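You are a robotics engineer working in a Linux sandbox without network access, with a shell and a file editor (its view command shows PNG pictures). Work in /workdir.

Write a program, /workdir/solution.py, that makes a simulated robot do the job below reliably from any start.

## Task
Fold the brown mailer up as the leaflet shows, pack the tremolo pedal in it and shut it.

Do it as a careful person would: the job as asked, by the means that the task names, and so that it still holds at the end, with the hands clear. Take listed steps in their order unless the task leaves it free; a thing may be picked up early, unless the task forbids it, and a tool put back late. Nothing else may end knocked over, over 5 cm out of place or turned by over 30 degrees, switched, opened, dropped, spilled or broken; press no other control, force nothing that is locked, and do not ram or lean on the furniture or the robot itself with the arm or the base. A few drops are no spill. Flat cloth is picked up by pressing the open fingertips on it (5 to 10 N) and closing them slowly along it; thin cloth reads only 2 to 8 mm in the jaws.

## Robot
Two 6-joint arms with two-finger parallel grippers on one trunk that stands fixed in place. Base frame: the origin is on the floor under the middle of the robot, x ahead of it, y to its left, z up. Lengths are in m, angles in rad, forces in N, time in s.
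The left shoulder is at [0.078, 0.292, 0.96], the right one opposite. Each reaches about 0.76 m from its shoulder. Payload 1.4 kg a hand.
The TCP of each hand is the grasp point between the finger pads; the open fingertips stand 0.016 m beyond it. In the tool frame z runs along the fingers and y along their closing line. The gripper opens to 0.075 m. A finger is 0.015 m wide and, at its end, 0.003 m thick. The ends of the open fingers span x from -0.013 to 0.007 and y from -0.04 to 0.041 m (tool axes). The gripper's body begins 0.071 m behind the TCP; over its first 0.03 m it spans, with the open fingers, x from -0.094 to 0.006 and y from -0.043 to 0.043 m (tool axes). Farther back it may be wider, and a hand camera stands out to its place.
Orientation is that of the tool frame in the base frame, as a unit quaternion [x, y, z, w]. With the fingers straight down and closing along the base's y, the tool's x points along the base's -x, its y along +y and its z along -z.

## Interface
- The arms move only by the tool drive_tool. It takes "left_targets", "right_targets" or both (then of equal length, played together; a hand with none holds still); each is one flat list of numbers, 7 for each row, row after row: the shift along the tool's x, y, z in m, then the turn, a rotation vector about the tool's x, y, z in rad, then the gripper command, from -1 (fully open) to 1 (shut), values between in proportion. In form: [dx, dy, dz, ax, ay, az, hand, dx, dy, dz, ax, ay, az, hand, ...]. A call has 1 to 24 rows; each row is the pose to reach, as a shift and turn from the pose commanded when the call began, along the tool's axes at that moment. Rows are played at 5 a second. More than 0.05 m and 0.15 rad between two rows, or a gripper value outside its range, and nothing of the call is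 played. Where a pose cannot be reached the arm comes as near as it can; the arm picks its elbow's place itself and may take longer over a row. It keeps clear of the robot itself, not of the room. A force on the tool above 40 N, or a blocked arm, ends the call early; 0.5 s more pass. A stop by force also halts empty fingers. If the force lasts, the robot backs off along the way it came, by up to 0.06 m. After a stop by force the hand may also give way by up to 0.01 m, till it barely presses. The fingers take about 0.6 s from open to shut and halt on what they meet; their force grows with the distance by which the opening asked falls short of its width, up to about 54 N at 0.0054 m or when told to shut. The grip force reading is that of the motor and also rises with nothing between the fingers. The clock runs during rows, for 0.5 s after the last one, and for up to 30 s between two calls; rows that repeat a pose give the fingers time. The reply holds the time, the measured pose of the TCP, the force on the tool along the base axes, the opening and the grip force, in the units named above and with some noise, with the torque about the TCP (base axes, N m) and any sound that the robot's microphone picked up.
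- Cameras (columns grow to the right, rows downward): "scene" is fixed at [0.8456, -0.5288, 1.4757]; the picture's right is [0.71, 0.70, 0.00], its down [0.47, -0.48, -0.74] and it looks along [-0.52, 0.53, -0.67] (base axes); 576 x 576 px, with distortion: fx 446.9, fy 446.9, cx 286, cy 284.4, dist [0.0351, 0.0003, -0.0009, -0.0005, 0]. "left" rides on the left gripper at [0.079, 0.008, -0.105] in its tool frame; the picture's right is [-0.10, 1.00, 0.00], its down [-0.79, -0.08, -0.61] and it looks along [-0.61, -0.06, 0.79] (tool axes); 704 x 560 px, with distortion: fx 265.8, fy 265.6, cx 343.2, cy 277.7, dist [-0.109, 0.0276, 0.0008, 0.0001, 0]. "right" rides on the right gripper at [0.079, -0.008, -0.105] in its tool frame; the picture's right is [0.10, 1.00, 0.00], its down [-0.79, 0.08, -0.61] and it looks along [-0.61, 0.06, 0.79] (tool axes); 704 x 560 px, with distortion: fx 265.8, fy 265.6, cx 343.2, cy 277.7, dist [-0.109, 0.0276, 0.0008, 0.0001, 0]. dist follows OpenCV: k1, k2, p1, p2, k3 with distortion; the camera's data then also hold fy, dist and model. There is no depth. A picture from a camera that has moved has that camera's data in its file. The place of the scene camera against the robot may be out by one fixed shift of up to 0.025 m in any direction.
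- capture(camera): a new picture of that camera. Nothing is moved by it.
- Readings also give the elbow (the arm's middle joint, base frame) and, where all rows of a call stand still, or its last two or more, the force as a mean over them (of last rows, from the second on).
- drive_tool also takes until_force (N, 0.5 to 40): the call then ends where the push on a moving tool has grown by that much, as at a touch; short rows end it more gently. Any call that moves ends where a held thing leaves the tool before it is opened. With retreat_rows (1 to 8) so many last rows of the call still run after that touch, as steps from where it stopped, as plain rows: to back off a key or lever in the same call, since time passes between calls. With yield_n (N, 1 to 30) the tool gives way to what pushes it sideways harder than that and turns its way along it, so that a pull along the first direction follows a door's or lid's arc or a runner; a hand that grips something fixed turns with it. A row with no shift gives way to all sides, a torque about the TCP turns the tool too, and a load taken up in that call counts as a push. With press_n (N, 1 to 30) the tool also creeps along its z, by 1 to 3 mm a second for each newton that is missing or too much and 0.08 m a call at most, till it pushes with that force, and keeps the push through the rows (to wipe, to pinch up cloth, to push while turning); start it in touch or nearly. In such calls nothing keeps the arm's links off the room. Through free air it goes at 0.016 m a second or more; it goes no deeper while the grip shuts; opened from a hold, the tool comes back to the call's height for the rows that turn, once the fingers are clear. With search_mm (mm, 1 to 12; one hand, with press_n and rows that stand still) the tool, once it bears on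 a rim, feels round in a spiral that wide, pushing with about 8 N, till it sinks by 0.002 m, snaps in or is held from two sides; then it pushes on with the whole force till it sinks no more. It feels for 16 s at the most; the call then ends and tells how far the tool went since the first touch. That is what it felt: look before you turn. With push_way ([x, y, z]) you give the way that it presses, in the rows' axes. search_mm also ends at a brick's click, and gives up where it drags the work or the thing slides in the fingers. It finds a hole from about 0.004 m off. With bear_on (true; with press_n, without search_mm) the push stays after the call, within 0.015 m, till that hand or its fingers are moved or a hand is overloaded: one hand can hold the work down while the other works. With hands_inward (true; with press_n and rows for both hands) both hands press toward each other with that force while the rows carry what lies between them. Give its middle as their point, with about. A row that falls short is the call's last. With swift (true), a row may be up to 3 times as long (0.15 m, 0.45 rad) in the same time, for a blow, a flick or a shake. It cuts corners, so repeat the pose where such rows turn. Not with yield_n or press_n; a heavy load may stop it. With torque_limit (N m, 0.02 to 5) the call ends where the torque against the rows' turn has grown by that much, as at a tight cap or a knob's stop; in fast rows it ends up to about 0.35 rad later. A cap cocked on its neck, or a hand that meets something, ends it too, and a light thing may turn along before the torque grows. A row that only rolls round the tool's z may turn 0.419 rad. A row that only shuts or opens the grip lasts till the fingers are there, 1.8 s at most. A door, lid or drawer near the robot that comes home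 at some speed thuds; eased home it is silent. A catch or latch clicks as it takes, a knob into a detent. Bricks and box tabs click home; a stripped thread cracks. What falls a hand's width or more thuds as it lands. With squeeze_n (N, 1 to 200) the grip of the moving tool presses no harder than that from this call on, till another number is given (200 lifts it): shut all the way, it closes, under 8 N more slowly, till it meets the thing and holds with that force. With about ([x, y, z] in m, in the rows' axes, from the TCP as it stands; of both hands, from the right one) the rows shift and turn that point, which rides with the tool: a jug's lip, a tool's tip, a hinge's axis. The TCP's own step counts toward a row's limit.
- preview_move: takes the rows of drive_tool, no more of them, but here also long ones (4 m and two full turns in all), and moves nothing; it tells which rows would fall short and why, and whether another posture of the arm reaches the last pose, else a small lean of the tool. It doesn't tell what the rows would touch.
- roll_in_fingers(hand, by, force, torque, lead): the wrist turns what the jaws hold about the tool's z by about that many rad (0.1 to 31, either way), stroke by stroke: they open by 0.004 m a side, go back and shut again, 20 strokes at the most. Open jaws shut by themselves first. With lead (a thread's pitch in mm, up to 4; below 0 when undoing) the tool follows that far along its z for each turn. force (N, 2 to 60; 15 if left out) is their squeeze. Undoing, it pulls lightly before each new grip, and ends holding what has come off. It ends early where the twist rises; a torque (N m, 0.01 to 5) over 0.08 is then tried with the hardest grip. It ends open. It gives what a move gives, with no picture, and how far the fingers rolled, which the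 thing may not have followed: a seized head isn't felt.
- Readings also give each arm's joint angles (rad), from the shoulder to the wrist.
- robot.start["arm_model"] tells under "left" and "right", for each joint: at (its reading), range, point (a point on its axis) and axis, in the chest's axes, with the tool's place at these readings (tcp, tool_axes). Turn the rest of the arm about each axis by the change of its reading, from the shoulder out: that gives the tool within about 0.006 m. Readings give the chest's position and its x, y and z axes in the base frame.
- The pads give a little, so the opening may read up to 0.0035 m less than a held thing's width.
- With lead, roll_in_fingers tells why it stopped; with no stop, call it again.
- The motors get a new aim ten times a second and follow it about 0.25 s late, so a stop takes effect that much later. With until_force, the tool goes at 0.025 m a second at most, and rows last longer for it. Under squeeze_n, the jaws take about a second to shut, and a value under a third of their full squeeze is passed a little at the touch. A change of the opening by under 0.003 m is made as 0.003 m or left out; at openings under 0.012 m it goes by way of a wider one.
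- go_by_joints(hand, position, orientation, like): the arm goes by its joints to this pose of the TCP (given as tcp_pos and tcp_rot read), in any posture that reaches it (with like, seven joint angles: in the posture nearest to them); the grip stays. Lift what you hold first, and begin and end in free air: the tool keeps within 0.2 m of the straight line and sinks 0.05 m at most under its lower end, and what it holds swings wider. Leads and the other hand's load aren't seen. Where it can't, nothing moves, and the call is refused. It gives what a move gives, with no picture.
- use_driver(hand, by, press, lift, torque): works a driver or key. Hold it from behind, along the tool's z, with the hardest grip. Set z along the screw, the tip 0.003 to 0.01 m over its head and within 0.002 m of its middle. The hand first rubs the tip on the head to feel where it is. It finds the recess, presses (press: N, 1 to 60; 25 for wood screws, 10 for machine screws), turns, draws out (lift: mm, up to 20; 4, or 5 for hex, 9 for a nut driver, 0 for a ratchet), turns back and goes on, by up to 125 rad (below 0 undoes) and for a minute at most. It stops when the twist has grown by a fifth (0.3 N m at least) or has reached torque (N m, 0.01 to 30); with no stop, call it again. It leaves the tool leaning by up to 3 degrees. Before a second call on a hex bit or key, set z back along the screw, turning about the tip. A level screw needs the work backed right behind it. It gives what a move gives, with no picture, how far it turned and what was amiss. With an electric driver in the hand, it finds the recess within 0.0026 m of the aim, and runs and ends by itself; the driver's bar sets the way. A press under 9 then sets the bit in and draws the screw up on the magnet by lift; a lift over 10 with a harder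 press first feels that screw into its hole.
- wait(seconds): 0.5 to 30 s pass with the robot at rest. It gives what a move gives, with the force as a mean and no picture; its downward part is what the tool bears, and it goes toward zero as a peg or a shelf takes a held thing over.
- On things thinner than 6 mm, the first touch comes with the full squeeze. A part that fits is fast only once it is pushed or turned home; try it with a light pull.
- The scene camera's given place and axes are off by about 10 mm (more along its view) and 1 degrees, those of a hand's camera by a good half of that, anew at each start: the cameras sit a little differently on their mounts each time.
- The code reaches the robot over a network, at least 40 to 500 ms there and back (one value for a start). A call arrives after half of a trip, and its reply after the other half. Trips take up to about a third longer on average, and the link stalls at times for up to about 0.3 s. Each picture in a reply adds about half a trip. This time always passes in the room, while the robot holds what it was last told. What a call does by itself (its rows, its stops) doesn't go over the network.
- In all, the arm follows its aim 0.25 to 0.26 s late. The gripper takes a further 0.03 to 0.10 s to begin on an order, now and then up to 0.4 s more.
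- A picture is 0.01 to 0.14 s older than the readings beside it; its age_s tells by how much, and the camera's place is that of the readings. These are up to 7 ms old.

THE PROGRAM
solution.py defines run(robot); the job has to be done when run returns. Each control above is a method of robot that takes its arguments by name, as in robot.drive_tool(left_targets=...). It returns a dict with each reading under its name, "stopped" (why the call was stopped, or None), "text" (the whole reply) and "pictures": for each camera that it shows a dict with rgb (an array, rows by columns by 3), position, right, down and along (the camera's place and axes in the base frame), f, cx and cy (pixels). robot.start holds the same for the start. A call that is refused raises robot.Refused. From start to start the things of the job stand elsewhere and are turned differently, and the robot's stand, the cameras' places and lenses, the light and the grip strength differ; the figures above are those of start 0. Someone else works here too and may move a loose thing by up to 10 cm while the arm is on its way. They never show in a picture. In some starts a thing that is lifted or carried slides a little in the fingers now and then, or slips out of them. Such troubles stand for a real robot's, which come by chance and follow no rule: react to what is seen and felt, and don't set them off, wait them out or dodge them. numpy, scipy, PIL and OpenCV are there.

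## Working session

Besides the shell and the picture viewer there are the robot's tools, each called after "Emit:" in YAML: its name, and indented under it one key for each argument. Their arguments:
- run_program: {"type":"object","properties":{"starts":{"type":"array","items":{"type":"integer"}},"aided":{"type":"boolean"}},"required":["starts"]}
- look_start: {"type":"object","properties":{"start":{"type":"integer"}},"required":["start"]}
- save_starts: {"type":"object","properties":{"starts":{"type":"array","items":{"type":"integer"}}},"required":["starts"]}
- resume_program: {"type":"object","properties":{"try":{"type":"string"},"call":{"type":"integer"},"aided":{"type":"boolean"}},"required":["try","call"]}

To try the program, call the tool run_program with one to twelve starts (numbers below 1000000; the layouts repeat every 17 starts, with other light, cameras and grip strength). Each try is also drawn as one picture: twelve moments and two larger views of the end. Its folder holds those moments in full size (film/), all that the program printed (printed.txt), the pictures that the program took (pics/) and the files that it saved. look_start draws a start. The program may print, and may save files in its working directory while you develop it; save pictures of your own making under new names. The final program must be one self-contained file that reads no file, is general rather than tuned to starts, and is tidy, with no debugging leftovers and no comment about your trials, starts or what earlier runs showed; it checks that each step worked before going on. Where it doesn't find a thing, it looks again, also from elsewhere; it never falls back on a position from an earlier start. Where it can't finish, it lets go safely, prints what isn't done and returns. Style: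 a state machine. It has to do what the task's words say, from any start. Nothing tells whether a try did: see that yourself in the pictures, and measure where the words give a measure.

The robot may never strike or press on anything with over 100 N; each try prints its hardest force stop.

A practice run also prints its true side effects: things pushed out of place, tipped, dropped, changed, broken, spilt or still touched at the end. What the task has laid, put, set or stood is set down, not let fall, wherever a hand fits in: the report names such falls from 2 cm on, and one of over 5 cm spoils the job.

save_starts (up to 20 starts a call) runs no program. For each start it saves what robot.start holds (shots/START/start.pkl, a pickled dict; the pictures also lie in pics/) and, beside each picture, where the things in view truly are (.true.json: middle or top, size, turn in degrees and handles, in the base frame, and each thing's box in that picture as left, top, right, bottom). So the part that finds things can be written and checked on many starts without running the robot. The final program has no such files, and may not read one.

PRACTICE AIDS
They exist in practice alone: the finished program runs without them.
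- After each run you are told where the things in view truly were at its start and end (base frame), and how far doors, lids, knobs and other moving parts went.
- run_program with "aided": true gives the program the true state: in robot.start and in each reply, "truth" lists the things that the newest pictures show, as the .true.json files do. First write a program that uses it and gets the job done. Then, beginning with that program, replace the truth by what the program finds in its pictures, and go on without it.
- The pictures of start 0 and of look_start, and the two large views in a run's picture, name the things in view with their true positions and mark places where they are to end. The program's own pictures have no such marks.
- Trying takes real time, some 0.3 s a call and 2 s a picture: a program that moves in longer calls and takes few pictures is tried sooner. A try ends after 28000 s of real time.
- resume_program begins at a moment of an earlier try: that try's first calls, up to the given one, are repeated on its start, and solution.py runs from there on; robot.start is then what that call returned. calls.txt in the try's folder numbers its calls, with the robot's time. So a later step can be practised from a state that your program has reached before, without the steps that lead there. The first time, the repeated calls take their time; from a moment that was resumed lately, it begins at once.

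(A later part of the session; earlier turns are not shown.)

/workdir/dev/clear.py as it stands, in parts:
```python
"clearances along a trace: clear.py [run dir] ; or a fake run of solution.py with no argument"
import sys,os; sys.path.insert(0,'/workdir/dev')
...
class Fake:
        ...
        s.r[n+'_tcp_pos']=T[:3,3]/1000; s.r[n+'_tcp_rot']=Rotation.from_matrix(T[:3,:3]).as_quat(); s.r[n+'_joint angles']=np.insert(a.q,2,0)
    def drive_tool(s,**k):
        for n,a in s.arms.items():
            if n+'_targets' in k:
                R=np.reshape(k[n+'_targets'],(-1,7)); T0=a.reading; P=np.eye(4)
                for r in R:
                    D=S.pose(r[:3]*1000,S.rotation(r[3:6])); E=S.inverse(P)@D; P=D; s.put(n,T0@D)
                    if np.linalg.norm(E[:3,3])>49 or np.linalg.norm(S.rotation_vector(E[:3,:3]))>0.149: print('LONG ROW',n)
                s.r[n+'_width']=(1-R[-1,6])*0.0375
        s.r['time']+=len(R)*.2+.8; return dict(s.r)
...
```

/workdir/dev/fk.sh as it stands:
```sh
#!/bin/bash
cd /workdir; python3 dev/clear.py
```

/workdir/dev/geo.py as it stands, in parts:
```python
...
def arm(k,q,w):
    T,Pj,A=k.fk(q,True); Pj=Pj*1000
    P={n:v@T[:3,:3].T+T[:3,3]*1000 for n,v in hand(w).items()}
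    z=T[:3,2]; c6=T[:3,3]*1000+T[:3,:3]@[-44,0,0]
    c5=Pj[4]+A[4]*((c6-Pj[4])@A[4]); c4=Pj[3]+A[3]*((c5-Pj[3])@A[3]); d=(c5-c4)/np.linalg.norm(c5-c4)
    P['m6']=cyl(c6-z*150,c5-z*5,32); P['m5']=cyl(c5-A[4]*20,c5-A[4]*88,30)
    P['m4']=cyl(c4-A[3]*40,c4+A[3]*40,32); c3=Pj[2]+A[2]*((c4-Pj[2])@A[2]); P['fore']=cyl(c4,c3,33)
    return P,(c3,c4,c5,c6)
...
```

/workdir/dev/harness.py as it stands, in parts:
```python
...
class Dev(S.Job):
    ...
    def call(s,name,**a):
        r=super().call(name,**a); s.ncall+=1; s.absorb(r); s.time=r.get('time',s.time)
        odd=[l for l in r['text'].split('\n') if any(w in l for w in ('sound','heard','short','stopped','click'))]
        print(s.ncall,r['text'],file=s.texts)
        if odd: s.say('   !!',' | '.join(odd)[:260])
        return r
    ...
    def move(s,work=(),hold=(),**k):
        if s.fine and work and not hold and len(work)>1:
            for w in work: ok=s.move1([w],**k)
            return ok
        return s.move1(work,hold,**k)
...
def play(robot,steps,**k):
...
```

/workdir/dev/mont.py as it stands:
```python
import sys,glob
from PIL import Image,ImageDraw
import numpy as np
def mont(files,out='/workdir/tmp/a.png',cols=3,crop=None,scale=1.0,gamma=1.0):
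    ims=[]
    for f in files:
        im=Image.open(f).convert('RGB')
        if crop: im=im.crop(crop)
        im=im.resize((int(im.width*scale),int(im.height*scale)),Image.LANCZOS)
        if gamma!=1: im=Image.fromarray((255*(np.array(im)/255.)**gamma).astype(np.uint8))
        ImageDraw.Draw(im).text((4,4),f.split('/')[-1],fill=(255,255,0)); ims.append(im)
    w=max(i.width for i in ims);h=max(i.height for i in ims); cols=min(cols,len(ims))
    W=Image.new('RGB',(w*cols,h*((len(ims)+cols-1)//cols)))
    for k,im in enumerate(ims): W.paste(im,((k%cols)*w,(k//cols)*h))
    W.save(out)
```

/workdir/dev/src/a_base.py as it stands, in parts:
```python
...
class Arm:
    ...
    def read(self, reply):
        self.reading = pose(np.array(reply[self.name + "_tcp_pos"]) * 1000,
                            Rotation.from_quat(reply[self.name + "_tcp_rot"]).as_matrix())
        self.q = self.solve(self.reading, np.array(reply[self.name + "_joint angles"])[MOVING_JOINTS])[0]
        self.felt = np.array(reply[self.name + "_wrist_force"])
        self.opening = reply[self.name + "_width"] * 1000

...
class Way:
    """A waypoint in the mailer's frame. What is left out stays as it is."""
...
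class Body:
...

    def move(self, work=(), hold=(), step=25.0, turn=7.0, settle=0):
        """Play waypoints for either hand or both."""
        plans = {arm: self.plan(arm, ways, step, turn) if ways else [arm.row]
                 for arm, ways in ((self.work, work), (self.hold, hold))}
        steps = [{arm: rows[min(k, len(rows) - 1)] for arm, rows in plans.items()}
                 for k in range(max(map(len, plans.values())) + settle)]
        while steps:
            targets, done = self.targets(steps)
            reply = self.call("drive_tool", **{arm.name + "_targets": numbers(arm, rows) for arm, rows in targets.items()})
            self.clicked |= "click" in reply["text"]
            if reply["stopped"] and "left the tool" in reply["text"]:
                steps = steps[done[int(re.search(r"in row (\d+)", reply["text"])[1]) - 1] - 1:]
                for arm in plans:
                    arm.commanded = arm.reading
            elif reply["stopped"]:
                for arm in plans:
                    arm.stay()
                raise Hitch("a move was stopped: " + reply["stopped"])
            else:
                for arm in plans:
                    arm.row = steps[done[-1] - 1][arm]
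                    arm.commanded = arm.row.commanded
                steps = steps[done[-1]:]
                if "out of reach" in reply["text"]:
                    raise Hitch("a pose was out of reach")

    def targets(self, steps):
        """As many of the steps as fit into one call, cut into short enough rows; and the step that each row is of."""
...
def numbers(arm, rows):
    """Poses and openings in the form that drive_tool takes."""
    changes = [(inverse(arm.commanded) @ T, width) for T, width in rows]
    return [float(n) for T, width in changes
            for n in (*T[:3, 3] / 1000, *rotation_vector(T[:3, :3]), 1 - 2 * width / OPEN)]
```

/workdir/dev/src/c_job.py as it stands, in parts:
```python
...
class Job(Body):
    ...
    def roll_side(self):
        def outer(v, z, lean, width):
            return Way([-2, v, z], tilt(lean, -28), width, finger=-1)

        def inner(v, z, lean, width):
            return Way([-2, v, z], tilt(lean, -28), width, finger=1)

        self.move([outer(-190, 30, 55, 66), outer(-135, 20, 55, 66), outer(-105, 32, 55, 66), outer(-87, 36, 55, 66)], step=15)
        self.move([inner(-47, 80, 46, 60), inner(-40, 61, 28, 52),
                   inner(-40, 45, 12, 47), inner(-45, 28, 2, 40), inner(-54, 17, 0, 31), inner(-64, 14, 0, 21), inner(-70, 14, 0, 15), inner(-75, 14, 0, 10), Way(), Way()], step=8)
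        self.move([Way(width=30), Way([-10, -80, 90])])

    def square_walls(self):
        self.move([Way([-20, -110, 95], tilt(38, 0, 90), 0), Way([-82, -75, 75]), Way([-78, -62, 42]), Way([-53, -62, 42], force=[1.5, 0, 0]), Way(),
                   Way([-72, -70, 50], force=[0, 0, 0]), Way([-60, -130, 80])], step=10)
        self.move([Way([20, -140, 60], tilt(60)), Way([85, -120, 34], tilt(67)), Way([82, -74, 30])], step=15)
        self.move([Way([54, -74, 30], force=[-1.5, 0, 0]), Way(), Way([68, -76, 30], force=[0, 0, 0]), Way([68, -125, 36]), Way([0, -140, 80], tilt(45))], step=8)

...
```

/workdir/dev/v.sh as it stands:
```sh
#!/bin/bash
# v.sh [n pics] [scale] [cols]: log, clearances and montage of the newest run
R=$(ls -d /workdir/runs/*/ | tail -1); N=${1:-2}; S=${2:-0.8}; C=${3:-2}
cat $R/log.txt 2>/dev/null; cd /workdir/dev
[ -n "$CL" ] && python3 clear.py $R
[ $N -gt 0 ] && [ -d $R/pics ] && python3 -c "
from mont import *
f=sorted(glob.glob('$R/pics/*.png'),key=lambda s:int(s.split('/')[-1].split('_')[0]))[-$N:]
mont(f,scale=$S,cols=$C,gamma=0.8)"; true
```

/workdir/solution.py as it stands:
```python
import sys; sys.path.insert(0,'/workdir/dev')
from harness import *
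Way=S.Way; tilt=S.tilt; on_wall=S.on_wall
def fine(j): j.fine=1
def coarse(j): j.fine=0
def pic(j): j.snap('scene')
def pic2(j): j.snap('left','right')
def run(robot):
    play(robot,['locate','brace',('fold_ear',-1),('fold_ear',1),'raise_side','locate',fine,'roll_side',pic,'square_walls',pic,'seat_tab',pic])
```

View /workdir/tmp/a.png

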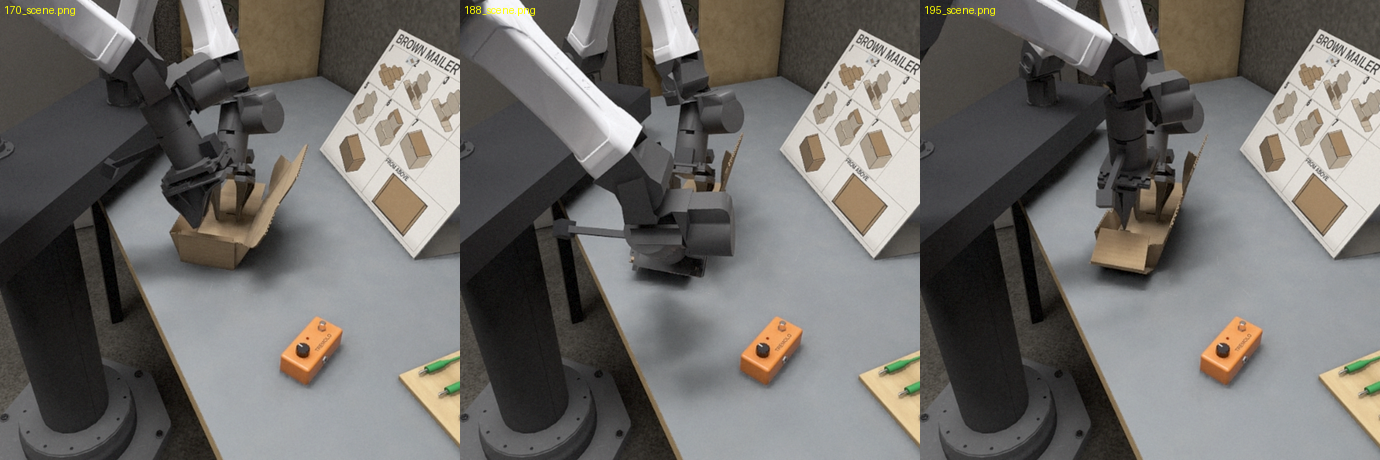

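```bash
cd /workdir; python3 - <<'E'
s=open('dev/src/a_base.py').read()
s=s.replace("turn=7.0, settle=0):","turn=7.0, settle=0, **options):")
s=s.replace('''self.call("drive_tool", **{arm.name + "_targets": numbers(arm, rows) for arm, rows in targets.items()})''','''self.call("drive_tool", **options,
                              **{arm.name + "_targets": numbers(arm, rows) for arm, rows in targets.items()})''')
open('dev/src/a_base.py','w').write(s)
s=open('dev/harness.py').read()
s=s.replace("        if s.fine and work","        if s.fine==1 and work")
open('dev/harness.py','w').write(s)
s=open('dev/src/c_job.py').read()
a=s.index("        self.move([inner(-47, 80, 46, 60)"); b=s.index("    def square_walls")
s=s[:a]+'''        self.move([inner(-47, 80, 46, 60), inner(-40, 61, 28, 52), inner(-40, 45, 12, 47), inner(-45, 30, 2, 40), inner(-54, 22, 0, 31),
                   inner(-63, 21, 0, 22), inner(-69, 20, 0, 16)], step=8)
        self.move([Way([-2, -80.3, 20], width=0), Way(), Way(), Way()], squeeze_n=12)
        self.move([Way([-2, -80.3, 16], force=[0, 0, -12])], settle=1)
        self.move([Way([-2, -80.3, 12], force=[0, 0, -24])], settle=1)
        self.move([Way(force=[0, 0, -2])])
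        self.move([Way(width=26, force=[0, 0, 0]), Way([-20, -80, 75])], squeeze_n=200)

'''+s[b:]
open('dev/src/c_job.py','w').write(s)
s=open('solution.py').read()
s=s.replace("def coarse","def mid(j): j.fine=2\ndef coarse")
s=s[:s.index('def run')]+"def run(robot):\n    play(robot,['locate',mid,'roll_side','seat_tab',pic,fine,'square_walls',pic])\n"
open('solution.py','w').write(s)
E
sed -i 's/def drive_tool(s,\*\*k):/def drive_tool(s,squeeze_n=None,**k):/' dev/clear.py; dev/fk.sh
```

```text
3 roll_side L.f-11 R.m5 7
8 roll_side L.plate R.m5 9
11 seat_tab L.plate R.m5 7
```

Emit:
resume_program:
  try: "050_start15"
  call: 119
  aided: true

```text
start 15: the program ran to its end; ended at 269 s after 30 calls; force stops 0; side effects: pedal box is still touched; picture: runs/051_start15/film.png
truly, at the start (base frame, m): brown mailer middle [0.38, 0.055, 0.741], turned -80.0 degrees; tremolo pedal middle [0.605, -0.161, 0.756], turned 73.0 degrees; brown mailer inside top [0.384, 0.055, 0.743], turned -80.0 degrees; brown mailer left front ear middle [0.29, 0.141, 0.741], turned to -0.0 degrees (shut 90.0, open 0.0); brown mailer left outer wall middle [0.361, 0.166, 0.741], turned to -0.0 degrees (shut 90.0, open 0.0); brown mailer front wall middle [0.306, 0.042, 0.741], turned to 0.0 degrees (shut 90.0, open 0.0); brown mailer right front ear middle [0.324, -0.056, 0.741], turned to -0.0 degrees (shut 90.0, open 0.0); brown mailer left wall top middle [0.355, 0.198, 0.741], turned to -0.0 degrees (shut 90.0, open 0.0); brown mailer right inner wall middle [0.41, -0.119, 0.741], turned to -0.0 degrees (shut 90.0, open 0.0); brown mailer right wall top middle [0.404, -0.088, 0.741], turned to -0.0 degrees (shut 90.0, open 0.0); brown mailer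 right outer wall middle [0.399, -0.056, 0.741], turned to -0.0 degrees (shut 90.0, open 0.0); brown mailer left inner wall middle [0.35, 0.229, 0.741], turned to -0.0 degrees (shut 90.0, open 0.0); brown mailer left back ear middle [0.436, 0.166, 0.741], turned to 0.0 degrees (shut 90.0, open 0.0); brown mailer back wall middle [0.454, 0.068, 0.741], turned to -0.0 degrees (shut 90.0, open 0.0); brown mailer right back ear middle [0.469, -0.031, 0.741], turned to 0.0 degrees (shut 90.0, open 0.0); brown mailer left lid wing middle [0.511, 0.172, 0.741], turned to 0.0 degrees (shut 90.0, open 0.0)
truly, at the end (base frame, m): brown mailer middle [0.387, 0.052, 0.741], turned -85.0 degrees; tremolo pedal middle [0.605, -0.161, 0.756], turned 73.0 degrees; brown mailer inside top [0.391, 0.053, 0.743], turned -85.0 degrees; brown mailer left outer wall middle [0.377, 0.164, 0.742], turned to 0.6 degrees (shut 90.0, open 0.0); brown mailer left front ear middle [0.322, 0.146, 0.767], turned to -6.7 degrees (shut 90.0, open 0.0); brown mailer left back ear middle [0.433, 0.157, 0.768], turned to -1.1 degrees (shut 90.0, open 0.0); brown mailer front wall middle [0.333, 0.047, 0.769], turned to 73.6 degrees (shut 90.0, open 0.0); brown mailer right wall top middle [0.395, -0.028, 0.8], turned to 79.7 degrees (shut 90.0, open 0.0); brown mailer back wall middle [0.442, 0.057, 0.769], turned to 73.3 degrees (shut 90.0, open 0.0); brown mailer left wall top middle [0.374, 0.196, 0.742], turned to -0.1 degrees (shut 90.0, open 0.0); brown mailer right outer wall middle [0.395, -0.031, 0.771], turned to 89.3 degrees (shut 90.0, open 0.0); brown mailer right lid wing middle [0.472, -0.033, 0.84], turned to -1.1 degrees (shut 90.0, open 0.0); brown mailer right inner wall middle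 [0.395, -0.024, 0.773], turned to 99.5 degrees (shut 90.0, open 0.0); brown mailer right back ear middle [0.43, -0.024, 0.774], turned to 89.1 degrees (shut 90.0, open 0.0); brown mailer right front ear middle [0.36, -0.031, 0.773], turned to 89.1 degrees (shut 90.0, open 0.0); brown mailer left lid wing middle [0.447, 0.149, 0.842], turned to 24.2 degrees (shut 90.0, open 0.0)
truly, parts that move: brown mailer left front ear turns from 90 (shut) to 0 (open) degrees: -0 at the start, -7.5 to -0 on the way, -6.7 at the end; brown mailer left outer wall turns from 90 (shut) to 0 (open) degrees: -0 at the start, -0 to 0.6 on the way, 0.6 at the end; brown mailer front wall turns from 90 (shut) to 0 (open) degrees: 0 at the start, 0 to 91.9 on the way, 73.6 at the end; brown mailer right front ear turns from 90 (shut) to 0 (open) degrees: -0 at the start, -6.2 to 125 on the way, 89.1 at the end; brown mailer left wall top turns from 90 (shut) to 0 (open) degrees: -0 at the start, -0.1 to -0 on the way, -0.1 at the end; brown mailer right inner wall turns from 90 (shut) to 0 (open) degrees: -0 at the start, -0 to 107.3 on the way, 99.5 at the end; brown mailer right wall top turns from 90 (shut) to 0 (open) degrees: -0 at the start, -0 to 81.4 on the way, 79.7 at the end; brown mailer right outer wall turns from 90 (shut) to 0 (open) degrees: -0 at the start, -0 to 90.6 on the way, 89.3 at the end
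```

```bash
cd /workdir; dev/v.sh 2 1 2
```

```text
== locate call 120 t=218 lfe-7 F75 rfe69 ri22 rt31 ro37 B65 rbe60 lw24
121 roll_side: R[-2,-89,34] F[0,-2,0] w66 F72 rfe86 ri29 rt41 ro81 B64 rbe84
122 roll_side: R[2,-68,25] F[0,-1,9] w17 rfe91 ri90 rt77 ro91 rbe90
123 roll_side: R[1,-80,22] F[-1,0,1] w9 rfe89 ri107 rt73 rbe89
124 roll_side: R[0,-81,19] F[-3,-1,23] w9 
   !! heard: click
125 roll_side: R[-6,-85,11] F[-4,0,31] w9 ri100 rt81
126 roll_side: R[2,-80,19] F[-4,0,19] w9 
127 roll_side: R[-20,-81,73] F[0,0,-1] w26 ro89
== roll_side call 128 t=235 lfe-7 F72 rfe89 ri99 rt80 ro89 B64 rbe89 lw24
130 seat_tab: R[0,-82,78] F[0,0,0] w0 
== seat_tab call 131 t=242 lfe-7 F72 rfe89 ri99 rt80 ro89 B64 rbe89 lw24
133 square_wal: R[-21,-111,94] F[2,0,0] w0 
134 square_wal: R[-84,-75,75] F[2,0,0] w0 
135 square_wal: R[-79,-63,43] F[0,-1,0] w0 
136 square_wal: R[-67,-63,43] F[-6,-1,4] w0 F74
137 square_wal: R[-67,-63,43] F[-6,-1,6] w0 
138 square_wal: R[-74,-71,50] F[1,-1,-1] w0 
139 square_wal: R[-60,-130,79] F[1,0,-1] w0 
140 square_wal: R[20,-142,61] F[-1,1,0] w0 
141 square_wal: R[86,-122,34] F[-1,0,1] w0 
142 square_wal: R[81,-75,30] F[3,0,-1] w0 
143 square_wal: R[60,-75,29] F[6,0,0] w0 B73
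144 square_wal: R[60,-75,29] F[6,-2,-1] w0 
145 square_wal: R[70,-76,31] F[-2,1,1] w0 
146 square_wal: R[69,-126,36] F[-2,1,-1] w0 
147 square_wal: R[0,-141,80] F[2,0,0] w0 
== square_walls call 148 t=269 lfe-7 F74 rfe89 ri99 rt80 ro89 B73 rbe89 lw24
```

```bash
cd /workdir; ls; ls dev src; wc -l src/* dev/*; cat src/a_base.py
```

```text
dev
pics
runs
shots
solution.py
start0
tmp
dev:
__pycache__
body.py
body2.py
clear.py
exp.py
fing.py
fit0.py
fit1.py
fit2.py
fk.sh
geo.py
harness.py
lib0.py
model.py
mont.py
scan.py
src
top.py
util.py
v.sh
      0 dev/__pycache__
     18 dev/body.py
     15 dev/body2.py
     92 dev/clear.py
     85 dev/exp.py
     26 dev/fing.py
     50 dev/fit0.py
     44 dev/fit1.py
     37 dev/fit2.py
      2 dev/fk.sh
     36 dev/geo.py
     92 dev/harness.py
     70 dev/lib0.py
     11 dev/model.py
     15 dev/mont.py
     45 dev/scan.py
      0 dev/src
     15 dev/top.py
     31 dev/util.py
      9 dev/v.sh
    693 totalls: cannot access 'src': No such file or directory
wc: 'src/*': No such file or directory
wc: dev/__pycache__: Is a directory
wc: dev/src: Is a directory
cat: src/a_base.py: No such file or directory
```

```bash
cd /workdir; cat src/c_job.py; cat dev/harness.py; cat solution.py; cat dev/fk.sh dev/v.sh
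```

```text
"development harness: truth instead of perception, checkpoints, logs"
import sys,glob,pickle,os,types,json
sys.path.insert(0,'/workdir/dev')
import numpy as np
def load():
    m=types.ModuleType('sol'); sys.modules['sol']=m
    src='\n\n'.join(open(f).read() for f in sorted(glob.glob('/workdir/dev/src/*.py')))
    open('/workdir/tmp/sol_all.py','w').write(src)
    exec(compile(src,'/workdir/tmp/sol_all.py','exec'),m.__dict__); return m
S=load()
KEY={'front wall':'front','back wall':'back','lid':'lid','tuck flap':'tuck'}; SH={'front':'F','back':'B','lid':'L','tuck':'T'}
for s,n in ((1,'left'),(-1,'right')):
    for a,k,c in (('front ear','front ear','fe'),('back ear','back ear','be'),('outer wall','outer','o'),('wall top','top','t'),('inner wall','inner','i'),('lid wing','wing','w')):
        KEY[n+' '+a]=(k,s); SH[k,s]=n[0]+c
class Dev(S.Job):
    def setup(s,robot):
        s.log=open('log.txt','w'); s.texts=open('texts.txt','w'); s.trace=[]; s.verbose=True
    def absorb(s,r):
        if not r.get('truth'): return
        s.seen=set()
        for t in r['truth']:
            if t['name']=='brown mailer': s.tbox=S.flat_pose(t['centre'][0]*1000,t['centre'][1]*1000,t['yaw']+90); s.ttilt=(t['tilt'],t['centre'][2]*1000-741)
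            elif t['name']=='tremolo pedal': s.tpedal=t
            elif t['name'][13:] in KEY: s.tang[KEY[t['name'][13:]]]=t['now']; s.seen.add(KEY[t['name'][13:]])
    def call(s,name,**a):
        r=super().call(name,**a); s.ncall+=1; s.absorb(r); s.time=r.get('time',s.time)
        odd=[l for l in r['text'].split('\n') if any(w in l for w in ('sound','heard','short','stopped','click'))]
        print(s.ncall,r['text'],file=s.texts)
        if odd: s.say('   !!',' | '.join(odd)[:260])
        return r
    def say(s,*a): print(*a,file=s.log); s.log.flush()
    def plan(s,arm,ways,step,turn):
        rows=super().plan(arm,ways,step,turn); s.last[arm.name]=(ways[-1],rows); return rows
    fine=0
    def move(s,work=(),hold=(),**k):
        if s.fine==1 and work and not hold and len(work)>1:
            for w in work: ok=s.move1([w],**k)
            return ok
        return s.move1(work,hold,**k)
    def move1(s,work=(),hold=(),**k):
        s.last={}; a0=dict(s.tang); ok=super().move(work,hold,**k)
        f=sys._getframe(2); o='%d %s:'%(s.ncall,f.f_code.co_name[:10])
        for arm in (s.work,s.hold):
            if arm.name in s.last:
                w=s.last[arm.name][0]; o+=' %s%s F%s w%.0f'%(arm.name[0].upper(),np.round(s.where(arm,w.finger,w.x)).astype(int).tolist(),np.round(s.box_vector(arm.felt)).astype(int).tolist(),arm.opening)
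        D=S.inverse(s.box)@s.tbox; e=np.round([D[0,3],D[1,3],S.heading(D),*s.ttilt]).astype(int)
        if np.abs(e).max()>1: o+=' box%s'%e.tolist()
        o+=' '+' '.join('%s%d'%(SH[k],round(v)) for k,v in s.tang.items() if abs(v-s.shown.get(k,0))>(0.9 if s.fine else 2.5))
        s.shown.update({k:v for k,v in s.tang.items() if abs(v-s.shown.get(k,0))>(0.9 if s.fine else 2.5)})
        s.trace.append(dict(call=s.ncall,tag=f.f_code.co_name,rows={n:[(r.commanded,r.width,r.goal) for r in v[1]] for n,v in s.last.items()},now={a.name:(a.q,a.row.width,a.tip()) for a in s.arms.values()},box=s.tbox,a0=a0,a1=dict(s.tang)))
        if s.verbose: s.say(o.replace(', ',','))
        return ok
    def snap(s,*cams):
        for c in cams: s.call('capture',camera=c)
    def checkpoint(s,name):
        s.call('wait',seconds=0.5)
        s.say('== %s call %d t=%.0f'%(name,s.ncall,s.time),' '.join('%s%d'%(SH[k],round(v)) for k,v in s.tang.items() if abs(v)>2))
        d={k:v for k,v in s.__dict__.items() if k not in('robot','log','trace','texts')}
        pickle.dump(d,open('/workdir/tmp/ck/%s.pkl'%ckname(s.lastreply()),'wb'))
    def lastreply(s): return dict(time=s.time,left_tcp_pos=s.arms[1].reading[:3,3]/1000)
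    def finish(s):
        pickle.dump((s.arms,s.trace),open('trace.pkl','wb'))
def ckname(r): return '%.1f_%d_%d'%(r['time'],round(r['left_tcp_pos'][0]*1e4),round(r['left_tcp_pos'][1]*1e4))
def nearest_ck(r):
    want=np.array([float(x) for x in ckname(r).split('_')]); best=None
    for f in sorted(glob.glob('/workdir/tmp/ck/*.pkl'),key=os.path.getmtime,reverse=True):
        d=np.abs(np.array([float(x) for x in os.path.basename(f)[:-4].split('_')])-want)@[20,1,1]
        if best is None or d<best[0]-1e-6: best=(d,f)
    if best[0]>6: print('checkpoint far',best,want)
    return best[1]
class Aided(Dev):
    def locate(s,*a,**k): s.box=s.tbox.copy(); s.angles={**dict(back=79,front=60),**{k:v for k,v in s.tang.items() if not(isinstance(s.robot,object) and type(s.robot).__name__=='Fake')}}
def make(robot,cls=Aided,cal='004_start15'):
    if robot.start['time']>0:
        j=cls.__new__(cls); j.__dict__.update(pickle.load(open(nearest_ck(robot.start),'rb'))); j.robot=robot
    else:
        j=cls(robot); j.ncall=0; j.tang={}; j.shown={}; j.time=0; j.absorb(robot.start)
        if cal:
            C=pickle.load(open('/workdir/tmp/cal.pkl','rb'))
            for a in j.arms.values():
                x=C[cal,a.name][0]; a.offset=x[:6]; a.sag=x[15:21]; a.stand=S.pose([x[12]*1000,x[13]*1000,0],S.rotation([0,0,x[14]])); a.stay()
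            j.locate()
    j.setup(robot); return j
def play(robot,steps,**k):
    j=make(robot,**k)
    try:
        for st in steps:
            name,*args=st if isinstance(st,tuple) else (st,)
            if callable(name): name(j); continue
            getattr(j,name)(*args); j.checkpoint(name+str([a for a in args if np.isscalar(a)] or ''))
    finally: j.finish()
    return j
import sys; sys.path.insert(0,'/workdir/dev')
from harness import *
Way=S.Way; tilt=S.tilt; on_wall=S.on_wall
def fine(j): j.fine=1
def mid(j): j.fine=2
def coarse(j): j.fine=0
def pic(j): j.snap('scene')
def pic2(j): j.snap('left','right')
def run(robot):
    play(robot,['locate',mid,'roll_side','seat_tab',pic,fine,'square_walls',pic])
#!/bin/bash
cd /workdir; python3 dev/clear.py
#!/bin/bash
# v.sh [n pics] [scale] [cols]: log, clearances and montage of the newest run
R=$(ls -d /workdir/runs/*/ | tail -1); N=${1:-2}; S=${2:-0.8}; C=${3:-2}
cat $R/log.txt 2>/dev/null; cd /workdir/dev
[ -n "$CL" ] && python3 clear.py $R
[ $N -gt 0 ] && [ -d $R/pics ] && python3 -c "
from mont import *
f=sorted(glob.glob('$R/pics/*.png'),key=lambda s:int(s.split('/')[-1].split('_')[0]))[-$N:]
mont(f,scale=$S,cols=$C,gamma=0.8)"; truecat: src/c_job.py: No such file or directory
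```

```bash
cd /workdir; cat dev/src/a_base.py
```

```text
import re
from dataclasses import dataclass

import cv2
import numpy as np
from scipy.ndimage import map_coordinates
from scipy.optimize import least_squares
from scipy.spatial.transform import Rotation

LEFT, RIGHT = 1, -1
NAME = {LEFT: "left", RIGHT: "right"}
TABLE_Z = 740.0


class Failed(Exception):
    """The job cannot be finished."""


class Hitch(Exception):
    """A step did not work, and may be tried again."""


# ---------------------------------------------------------------- poses

def rotation(vector):
    return cv2.Rodrigues(np.asarray(vector, float))[0]


def rotation_vector(R):
    return Rotation.from_matrix(R).as_rotvec()


def rx(degrees):
    return rotation([np.radians(degrees), 0, 0])


def ry(degrees):
    return rotation([0, np.radians(degrees), 0])


def rz(degrees):
    return rotation([0, 0, np.radians(degrees)])


def pose(p=(0, 0, 0), R=np.eye(3)):
    T = np.eye(4)
    T[:3, :3], T[:3, 3] = R, p
    return T


def inverse(T):
    return pose(-T[:3, :3].T @ T[:3, 3], T[:3, :3].T)


def apply(T, points):
    return np.asarray(points, float) @ T[:3, :3].T + T[:3, 3]


def flat_pose(x, y, degrees):
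    """A frame that lies on the table."""
    return pose([x, y, TABLE_Z], rz(degrees))


def heading(T):
    return np.degrees(np.arctan2(T[1, 0], T[0, 0]))


def nearest_rotation(R):
    u, _, vt = np.linalg.svd(R)
    return u @ vt


# ---------------------------------------------------------------- the mailer

CARD = 2.7
WALL_U, WALL_END, LID_END, TUCK_END = 46.4, 104.5, 194.0, 246.0
EAR_V, EAR_END, WING_V = 80.0, 123.0, 72.2
OUTER_V, TOP_V, INNER_V, SIDE_END = 83.3, 141.4, 148.0, 204.7
HEIGHT = WALL_END - WALL_U


@dataclass
class Panel:
    parent: object      # key of the panel that it hangs on
    hinge: tuple        # a point of its crease, in the flat blank
    axis: tuple         # the axis about which it folds
    outline: np.ndarray


def make_panels():
    def whole(half):
        half = np.array(half, float)
        return np.vstack([half, half[::-1] * [1, -1]])

    notch = [(-WALL_END, 10.5), (-100.5, 9.7), (-97.1, 7.4), (-94.8, 4), (-94, 1)]
    tuck = [(TUCK_END, 48), (244.6, 55.5), (240.4, 62), (234.2, 66), (227, 67.5), (LID_END, 67.5)]
    ear = np.array([(50, EAR_V), (50, 120), (53, EAR_END), (86.3, EAR_END), (101.3, 98), (102, EAR_V)])
    wing = np.array([(107, WING_V), (110, 87), (117.6, 100), (130, 112), (145, 121.3), (169.2, 121.3),
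                     (187.2, WING_V)])
    outer = np.array([(47.7, OUTER_V), (47.7, TOP_V), (-47.7, TOP_V), (-47.7, OUTER_V)])
    top = np.array([(43.5, TOP_V), (43.5, INNER_V), (-43.5, INNER_V), (-43.5, TOP_V)])
    inner = np.array([(43.5, INNER_V), (41, SIDE_END), (9, SIDE_END), (9, 207), (-9, 207), (-9, SIDE_END),
                      (-41, SIDE_END), (-43.5, INNER_V)])
    panels = {
        "base": Panel(None, (0, 0), (0, 0), whole([(WALL_U, OUTER_V), (-WALL_U, OUTER_V)])),
        "front": Panel("base", (-WALL_U, 0), (0, 1), whole([(-WALL_U, EAR_V), (-WALL_END, EAR_V)] + notch)),
        "back": Panel("base", (WALL_U, 0), (0, -1), whole([(WALL_END, EAR_V), (WALL_U, EAR_V)])),
        "lid": Panel("back", (WALL_END, 0), (0, -1), whole([(LID_END, WING_V), (WALL_END, WING_V)])),
        "tuck": Panel("lid", (LID_END, 0), (0, -1), whole(tuck)),
    }
    for s in (LEFT, RIGHT):
        panels["front ear", s] = Panel("front", (0, s * EAR_V), (s, 0), ear * [-1, s])
        panels["back ear", s] = Panel("back", (0, s * EAR_V), (s, 0), ear * [1, s])
        panels["wing", s] = Panel("lid", (0, s * WING_V), (s, 0), wing * [1, s])
        panels["outer", s] = Panel("base", (0, s * OUTER_V), (s, 0), outer * [1, s])
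        panels["top", s] = Panel(("outer", s), (0, s * TOP_V), (s, 0), top * [1, s])
        panels["inner", s] = Panel(("top", s), (0, s * INNER_V), (s, 0), inner * [1, s])
    return panels


PANELS = make_panels()


def panel_poses(angles):
    """For each panel, the motion that takes it from the flat blank to where these crease angles put it."""
    poses = {"base": np.eye(4)}
    for key, panel in PANELS.items():
        if panel.parent:
            R = rotation(np.radians(angles.get(key, 0.0)) * np.array([*panel.axis, 0]))
            hinge = np.array([*panel.hinge, CARD / 2])
            poses[key] = poses[panel.parent] @ pose(hinge - R @ hinge, R)
    return poses


# ---------------------------------------------------------------- the arms

TIP = pose([1, 0, 16])      # midway between the fingertips, in the tool frame
OPEN = 75.0
COMPLIANCE = 1e-3 / np.array([240, 300, 250, 15, 13.5, 10])      # of the joints, rad per N mm
LINK_MASS = (1.47, 0.98, 0.47, 0.4, 0.7)
MOVING_JOINTS = [0, 1, 3, 4, 5, 6]


@dataclass
class Row:
    commanded: np.ndarray   # the pose that the arm is told
    goal: np.ndarray        # the pose that the fingertips are to take by it
    width: float
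    force: np.ndarray       # what they are to exert
    contact: np.ndarray     # and where, in their own frame


class Arm:
    """Kinematics of one arm, with the corrections that take its readings to where it truly is."""

    def __init__(self, start, side):
        self.name = NAME[side]
        model = start["arm_model"][self.name]
        chest = pose(np.array(start["chest position"]) * 1000, nearest_rotation(np.array(start["chest axes"]).T))
        self.home = np.array(model["at"])[MOVING_JOINTS]
        self.limits = np.array(model["range"])[MOVING_JOINTS]
        self.points = apply(chest, np.array(model["point"])[MOVING_JOINTS] * 1000)
        axes = np.array(model["axis"])[MOVING_JOINTS] @ chest[:3, :3].T
        self.axes = axes / np.linalg.norm(axes, axis=1)[:, None]
        self.tool = chest @ pose(np.array(model["tcp"]) * 1000, nearest_rotation(np.array(model["tool_axes"]).T))
        self.offset, self.sag = np.zeros(6), np.zeros(6)
        self.stand = np.eye(4)
        self.read(start)
        self.stay(OPEN)

    def read(self, reply):
        self.reading = pose(np.array(reply[self.name + "_tcp_pos"]) * 1000,
                            Rotation.from_quat(reply[self.name + "_tcp_rot"]).as_matrix())
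        self.q = self.solve(self.reading, np.array(reply[self.name + "_joint angles"])[MOVING_JOINTS])[0]
        self.felt = np.array(reply[self.name + "_wrist_force"])
        self.opening = reply[self.name + "_width"] * 1000

    def stay(self, width=None):
        """Take the measured pose as the commanded one."""
        self.commanded = self.reading
        self.row = Row(self.reading, self.tip(), self.row.width if width is None else width, np.zeros(3), np.zeros(3))

    def chain(self, q):
        T, points, axes = np.eye(4), [], []
        for point, axis, angle in zip(self.points, self.axes, q - self.home):
            points.append(apply(T, point))
            axes.append(T[:3, :3] @ axis)
            R = rotation(axis * angle)
            T = T @ pose(point - R @ point, R)
        return T @ self.tool, np.array(points), np.array(axes)

    def solve(self, target, q):
        """Joint angles near q for a pose of the tool, and the miss in mm that remains."""
        q = np.array(q, float)
        for _ in range(40):
            T, points, axes = self.chain(q)
            miss = np.r_[target[:3, 3] - T[:3, 3], 200 * rotation_vector(target[:3, :3] @ T[:3, :3].T)]
            if np.abs(miss).max() < 0.01:
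                break
            J = np.vstack([np.cross(axes, T[:3, 3] - points).T, 200 * axes.T])
            step = np.linalg.solve(J.T @ J + 10 * np.eye(6), J.T @ miss)
            q += step * min(1, 0.4 / np.abs(step).max())
        return q, np.linalg.norm(miss)

    def weight_torques(self, q):
        T, points, axes = self.chain(q)
        centres = [*((points[1:4] + points[2:5]) / 2), points[5], apply(T, [-40, 0, -110])]
        torques = np.zeros(6)
        for link, (centre, mass) in enumerate(zip(centres, LINK_MASS), 2):
            torques[:link] += np.sum(np.cross(centre - points[:link], [0, 0, -9.81e-3 * mass]) * axes[:link], 1)
        return torques

    def true_tool(self, q):
        return self.stand @ self.chain(q + self.offset + self.sag * self.weight_torques(q))[0]

    def tip(self):
        return self.true_tool(self.q) @ TIP

    def joints_for(self, tip, q, force=np.zeros(3), contact=np.zeros(3)):
        """The joint angles to ask for so that the fingertips are at tip and push with force at contact."""
        q, miss = self.solve(inverse(self.stand) @ tip @ inverse(TIP), q)
        T, points, axes = self.chain(q)
        strain = COMPLIANCE * (np.cross(axes, apply(T @ TIP, contact) - points) @ force)
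        return q - self.offset - self.sag * self.weight_torques(q) + strain, miss

    def room(self, q):
        """How far the tightest joint is from its end, in degrees."""
        return np.degrees(np.minimum(q - self.limits[:, 0], self.limits[:, 1] - q).min())


def tilt(out=0, back=0, yaw=0, turn=0):
    """A hand's orientation: fingers down, turned by yaw, leant toward +u (back), then toward -v (out), turned again."""
    return rz(turn) @ rx(out) @ ry(back) @ rz(yaw) @ np.diag([-1.0, 1, -1])


@dataclass
class Way:
    """A waypoint in the mailer's frame. What is left out stays as it is."""
    p: object = None        # where the working point of the fingers goes
    R: object = None
    width: float = None
    force: object = None    # what the fingers are to exert there
    finger: int = 0         # the working point is on the tip of this finger (along the tool's y), 0: between them
    x: float = 0.0          # and this far along the tip


class Body:
    """Moves the hands in the mailer's frame. Moves are written for its right side and mirrored for the left."""

    def __init__(self, robot):
        self.robot = robot
        self.arms = {side: Arm(robot.start, side) for side in (LEFT, RIGHT)}
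        self.box = np.eye(4)
        self.side = RIGHT
        self.clicked = False

    @property
    def work(self):
        return self.arms[self.side]

    @property
    def hold(self):
        return self.arms[-self.side]

    def mirrored(self, T):
        flip = np.diag([1.0, -self.side, 1, 1])
        return flip @ T @ flip

    def to_world(self, T):
        return self.box @ self.mirrored(T)

    def to_box(self, T):
        return self.mirrored(inverse(self.box) @ T)

    def box_vector(self, vector):
        return self.box[:3, :3].T @ vector * [1, -self.side, 1]

    def where(self, arm, finger=0, x=0.0):
        return apply(self.to_box(arm.tip()), [x, finger * arm.row.width / 2, 0])

    def call(self, name, **arguments):
        reply = getattr(self.robot, name)(**arguments)
        for arm in self.arms.values():
            if arm.name + "_tcp_pos" in reply:
                arm.read(reply)
        return reply

    def plan(self, arm, ways, step, turn):
        """The rows that take an arm through the waypoints."""
        rows, q, last = [], arm.q, arm.row
        mirror = np.array([1, -self.side, 1])
        for way in ways:
            T, force = self.to_box(last.goal), self.box_vector(last.force)
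            R, width, push = (new if new is not None else old for new, old in
                              ((way.R, T[:3, :3]), (way.width, last.width), (way.force, force)))
            start = apply(T, [way.x, way.finger * last.width / 2, 0])
            shift = np.zeros(3) if way.p is None else np.array(way.p, float) - start
            spin = rotation_vector(T[:3, :3].T @ R)
            contact = last.contact if way.p is None else np.array([way.x, way.finger * width / 2, 0]) * mirror
            count = int(np.ceil(max(np.linalg.norm(shift) / step, np.degrees(np.linalg.norm(spin)) / turn,
                                    np.linalg.norm(push - force) / 3,
                                    np.linalg.norm(contact - last.contact) * np.linalg.norm(force) / 250,
                                    abs(width - last.width) / (8 if way.finger else 25), 0.5)))
            for t in np.arange(1, count + 1) / count:
                opening = last.width + t * (width - last.width)
                R_t = T[:3, :3] @ rotation(t * spin)
                goal = self.to_world(pose(start + t * shift - R_t @ [way.x, way.finger * opening / 2, 0], R_t))
                row = Row(None, goal, opening, self.box[:3, :3] @ ((force + t * (push - force)) * mirror),
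                          last.contact + t * (contact - last.contact))
                q, _ = arm.joints_for(goal, q, row.force, row.contact)
                row.commanded = arm.chain(q)[0]
                rows.append(row)
            last = rows[-1]
        return rows

    def move(self, work=(), hold=(), step=25.0, turn=7.0, settle=0, **options):
        """Play waypoints for either hand or both."""
        plans = {arm: self.plan(arm, ways, step, turn) if ways else [arm.row]
                 for arm, ways in ((self.work, work), (self.hold, hold))}
        steps = [{arm: rows[min(k, len(rows) - 1)] for arm, rows in plans.items()}
                 for k in range(max(map(len, plans.values())) + settle)]
        while steps:
            targets, done = self.targets(steps)
            reply = self.call("drive_tool", **options,
                              **{arm.name + "_targets": numbers(arm, rows) for arm, rows in targets.items()})
            self.clicked |= "click" in reply["text"]
            if reply["stopped"] and "left the tool" in reply["text"]:
                steps = steps[done[int(re.search(r"in row (\d+)", reply["text"])[1]) - 1] - 1:]
                for arm in plans:
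                    arm.commanded = arm.reading
            elif reply["stopped"]:
                for arm in plans:
                    arm.stay()
                raise Hitch("a move was stopped: " + reply["stopped"])
            else:
                for arm in plans:
                    arm.row = steps[done[-1] - 1][arm]
                    arm.commanded = arm.row.commanded
                steps = steps[done[-1]:]
                if "out of reach" in reply["text"]:
                    raise Hitch("a pose was out of reach")

    def targets(self, steps):
        """As many of the steps as fit into one call, cut into short enough rows; and the step that each row is of."""
        last = {arm: arm.commanded for arm in steps[0]}
        rows, done = {arm: [] for arm in last}, []
        for number, step in enumerate(steps, 1):
            changes = {arm: inverse(last[arm]) @ row.commanded for arm, row in step.items()}
            count = 1 + int(max(max(np.linalg.norm(T[:3, 3]) / 45, np.linalg.norm(rotation_vector(T[:3, :3])) / 0.14)
                                for T in changes.values()))
            if len(done) + count > 24:
                break
            for arm, T in changes.items():
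                rows[arm] += [(last[arm] @ pose(t * T[:3, 3], rotation(t * rotation_vector(T[:3, :3]))), step[arm].width)
                              for t in np.arange(1, count + 1) / count]
                last[arm] = step[arm].commanded
            done += [number] * count
        return {arm: rows[arm] for arm in rows if any(step[arm] is not arm.row for step in steps)
                or arm.commanded is not arm.row.commanded}, done


def numbers(arm, rows):
    """Poses and openings in the form that drive_tool takes."""
    changes = [(inverse(arm.commanded) @ T, width) for T, width in rows]
    return [float(n) for T, width in changes
            for n in (*T[:3, 3] / 1000, *rotation_vector(T[:3, :3]), 1 - 2 * width / OPEN)]
```

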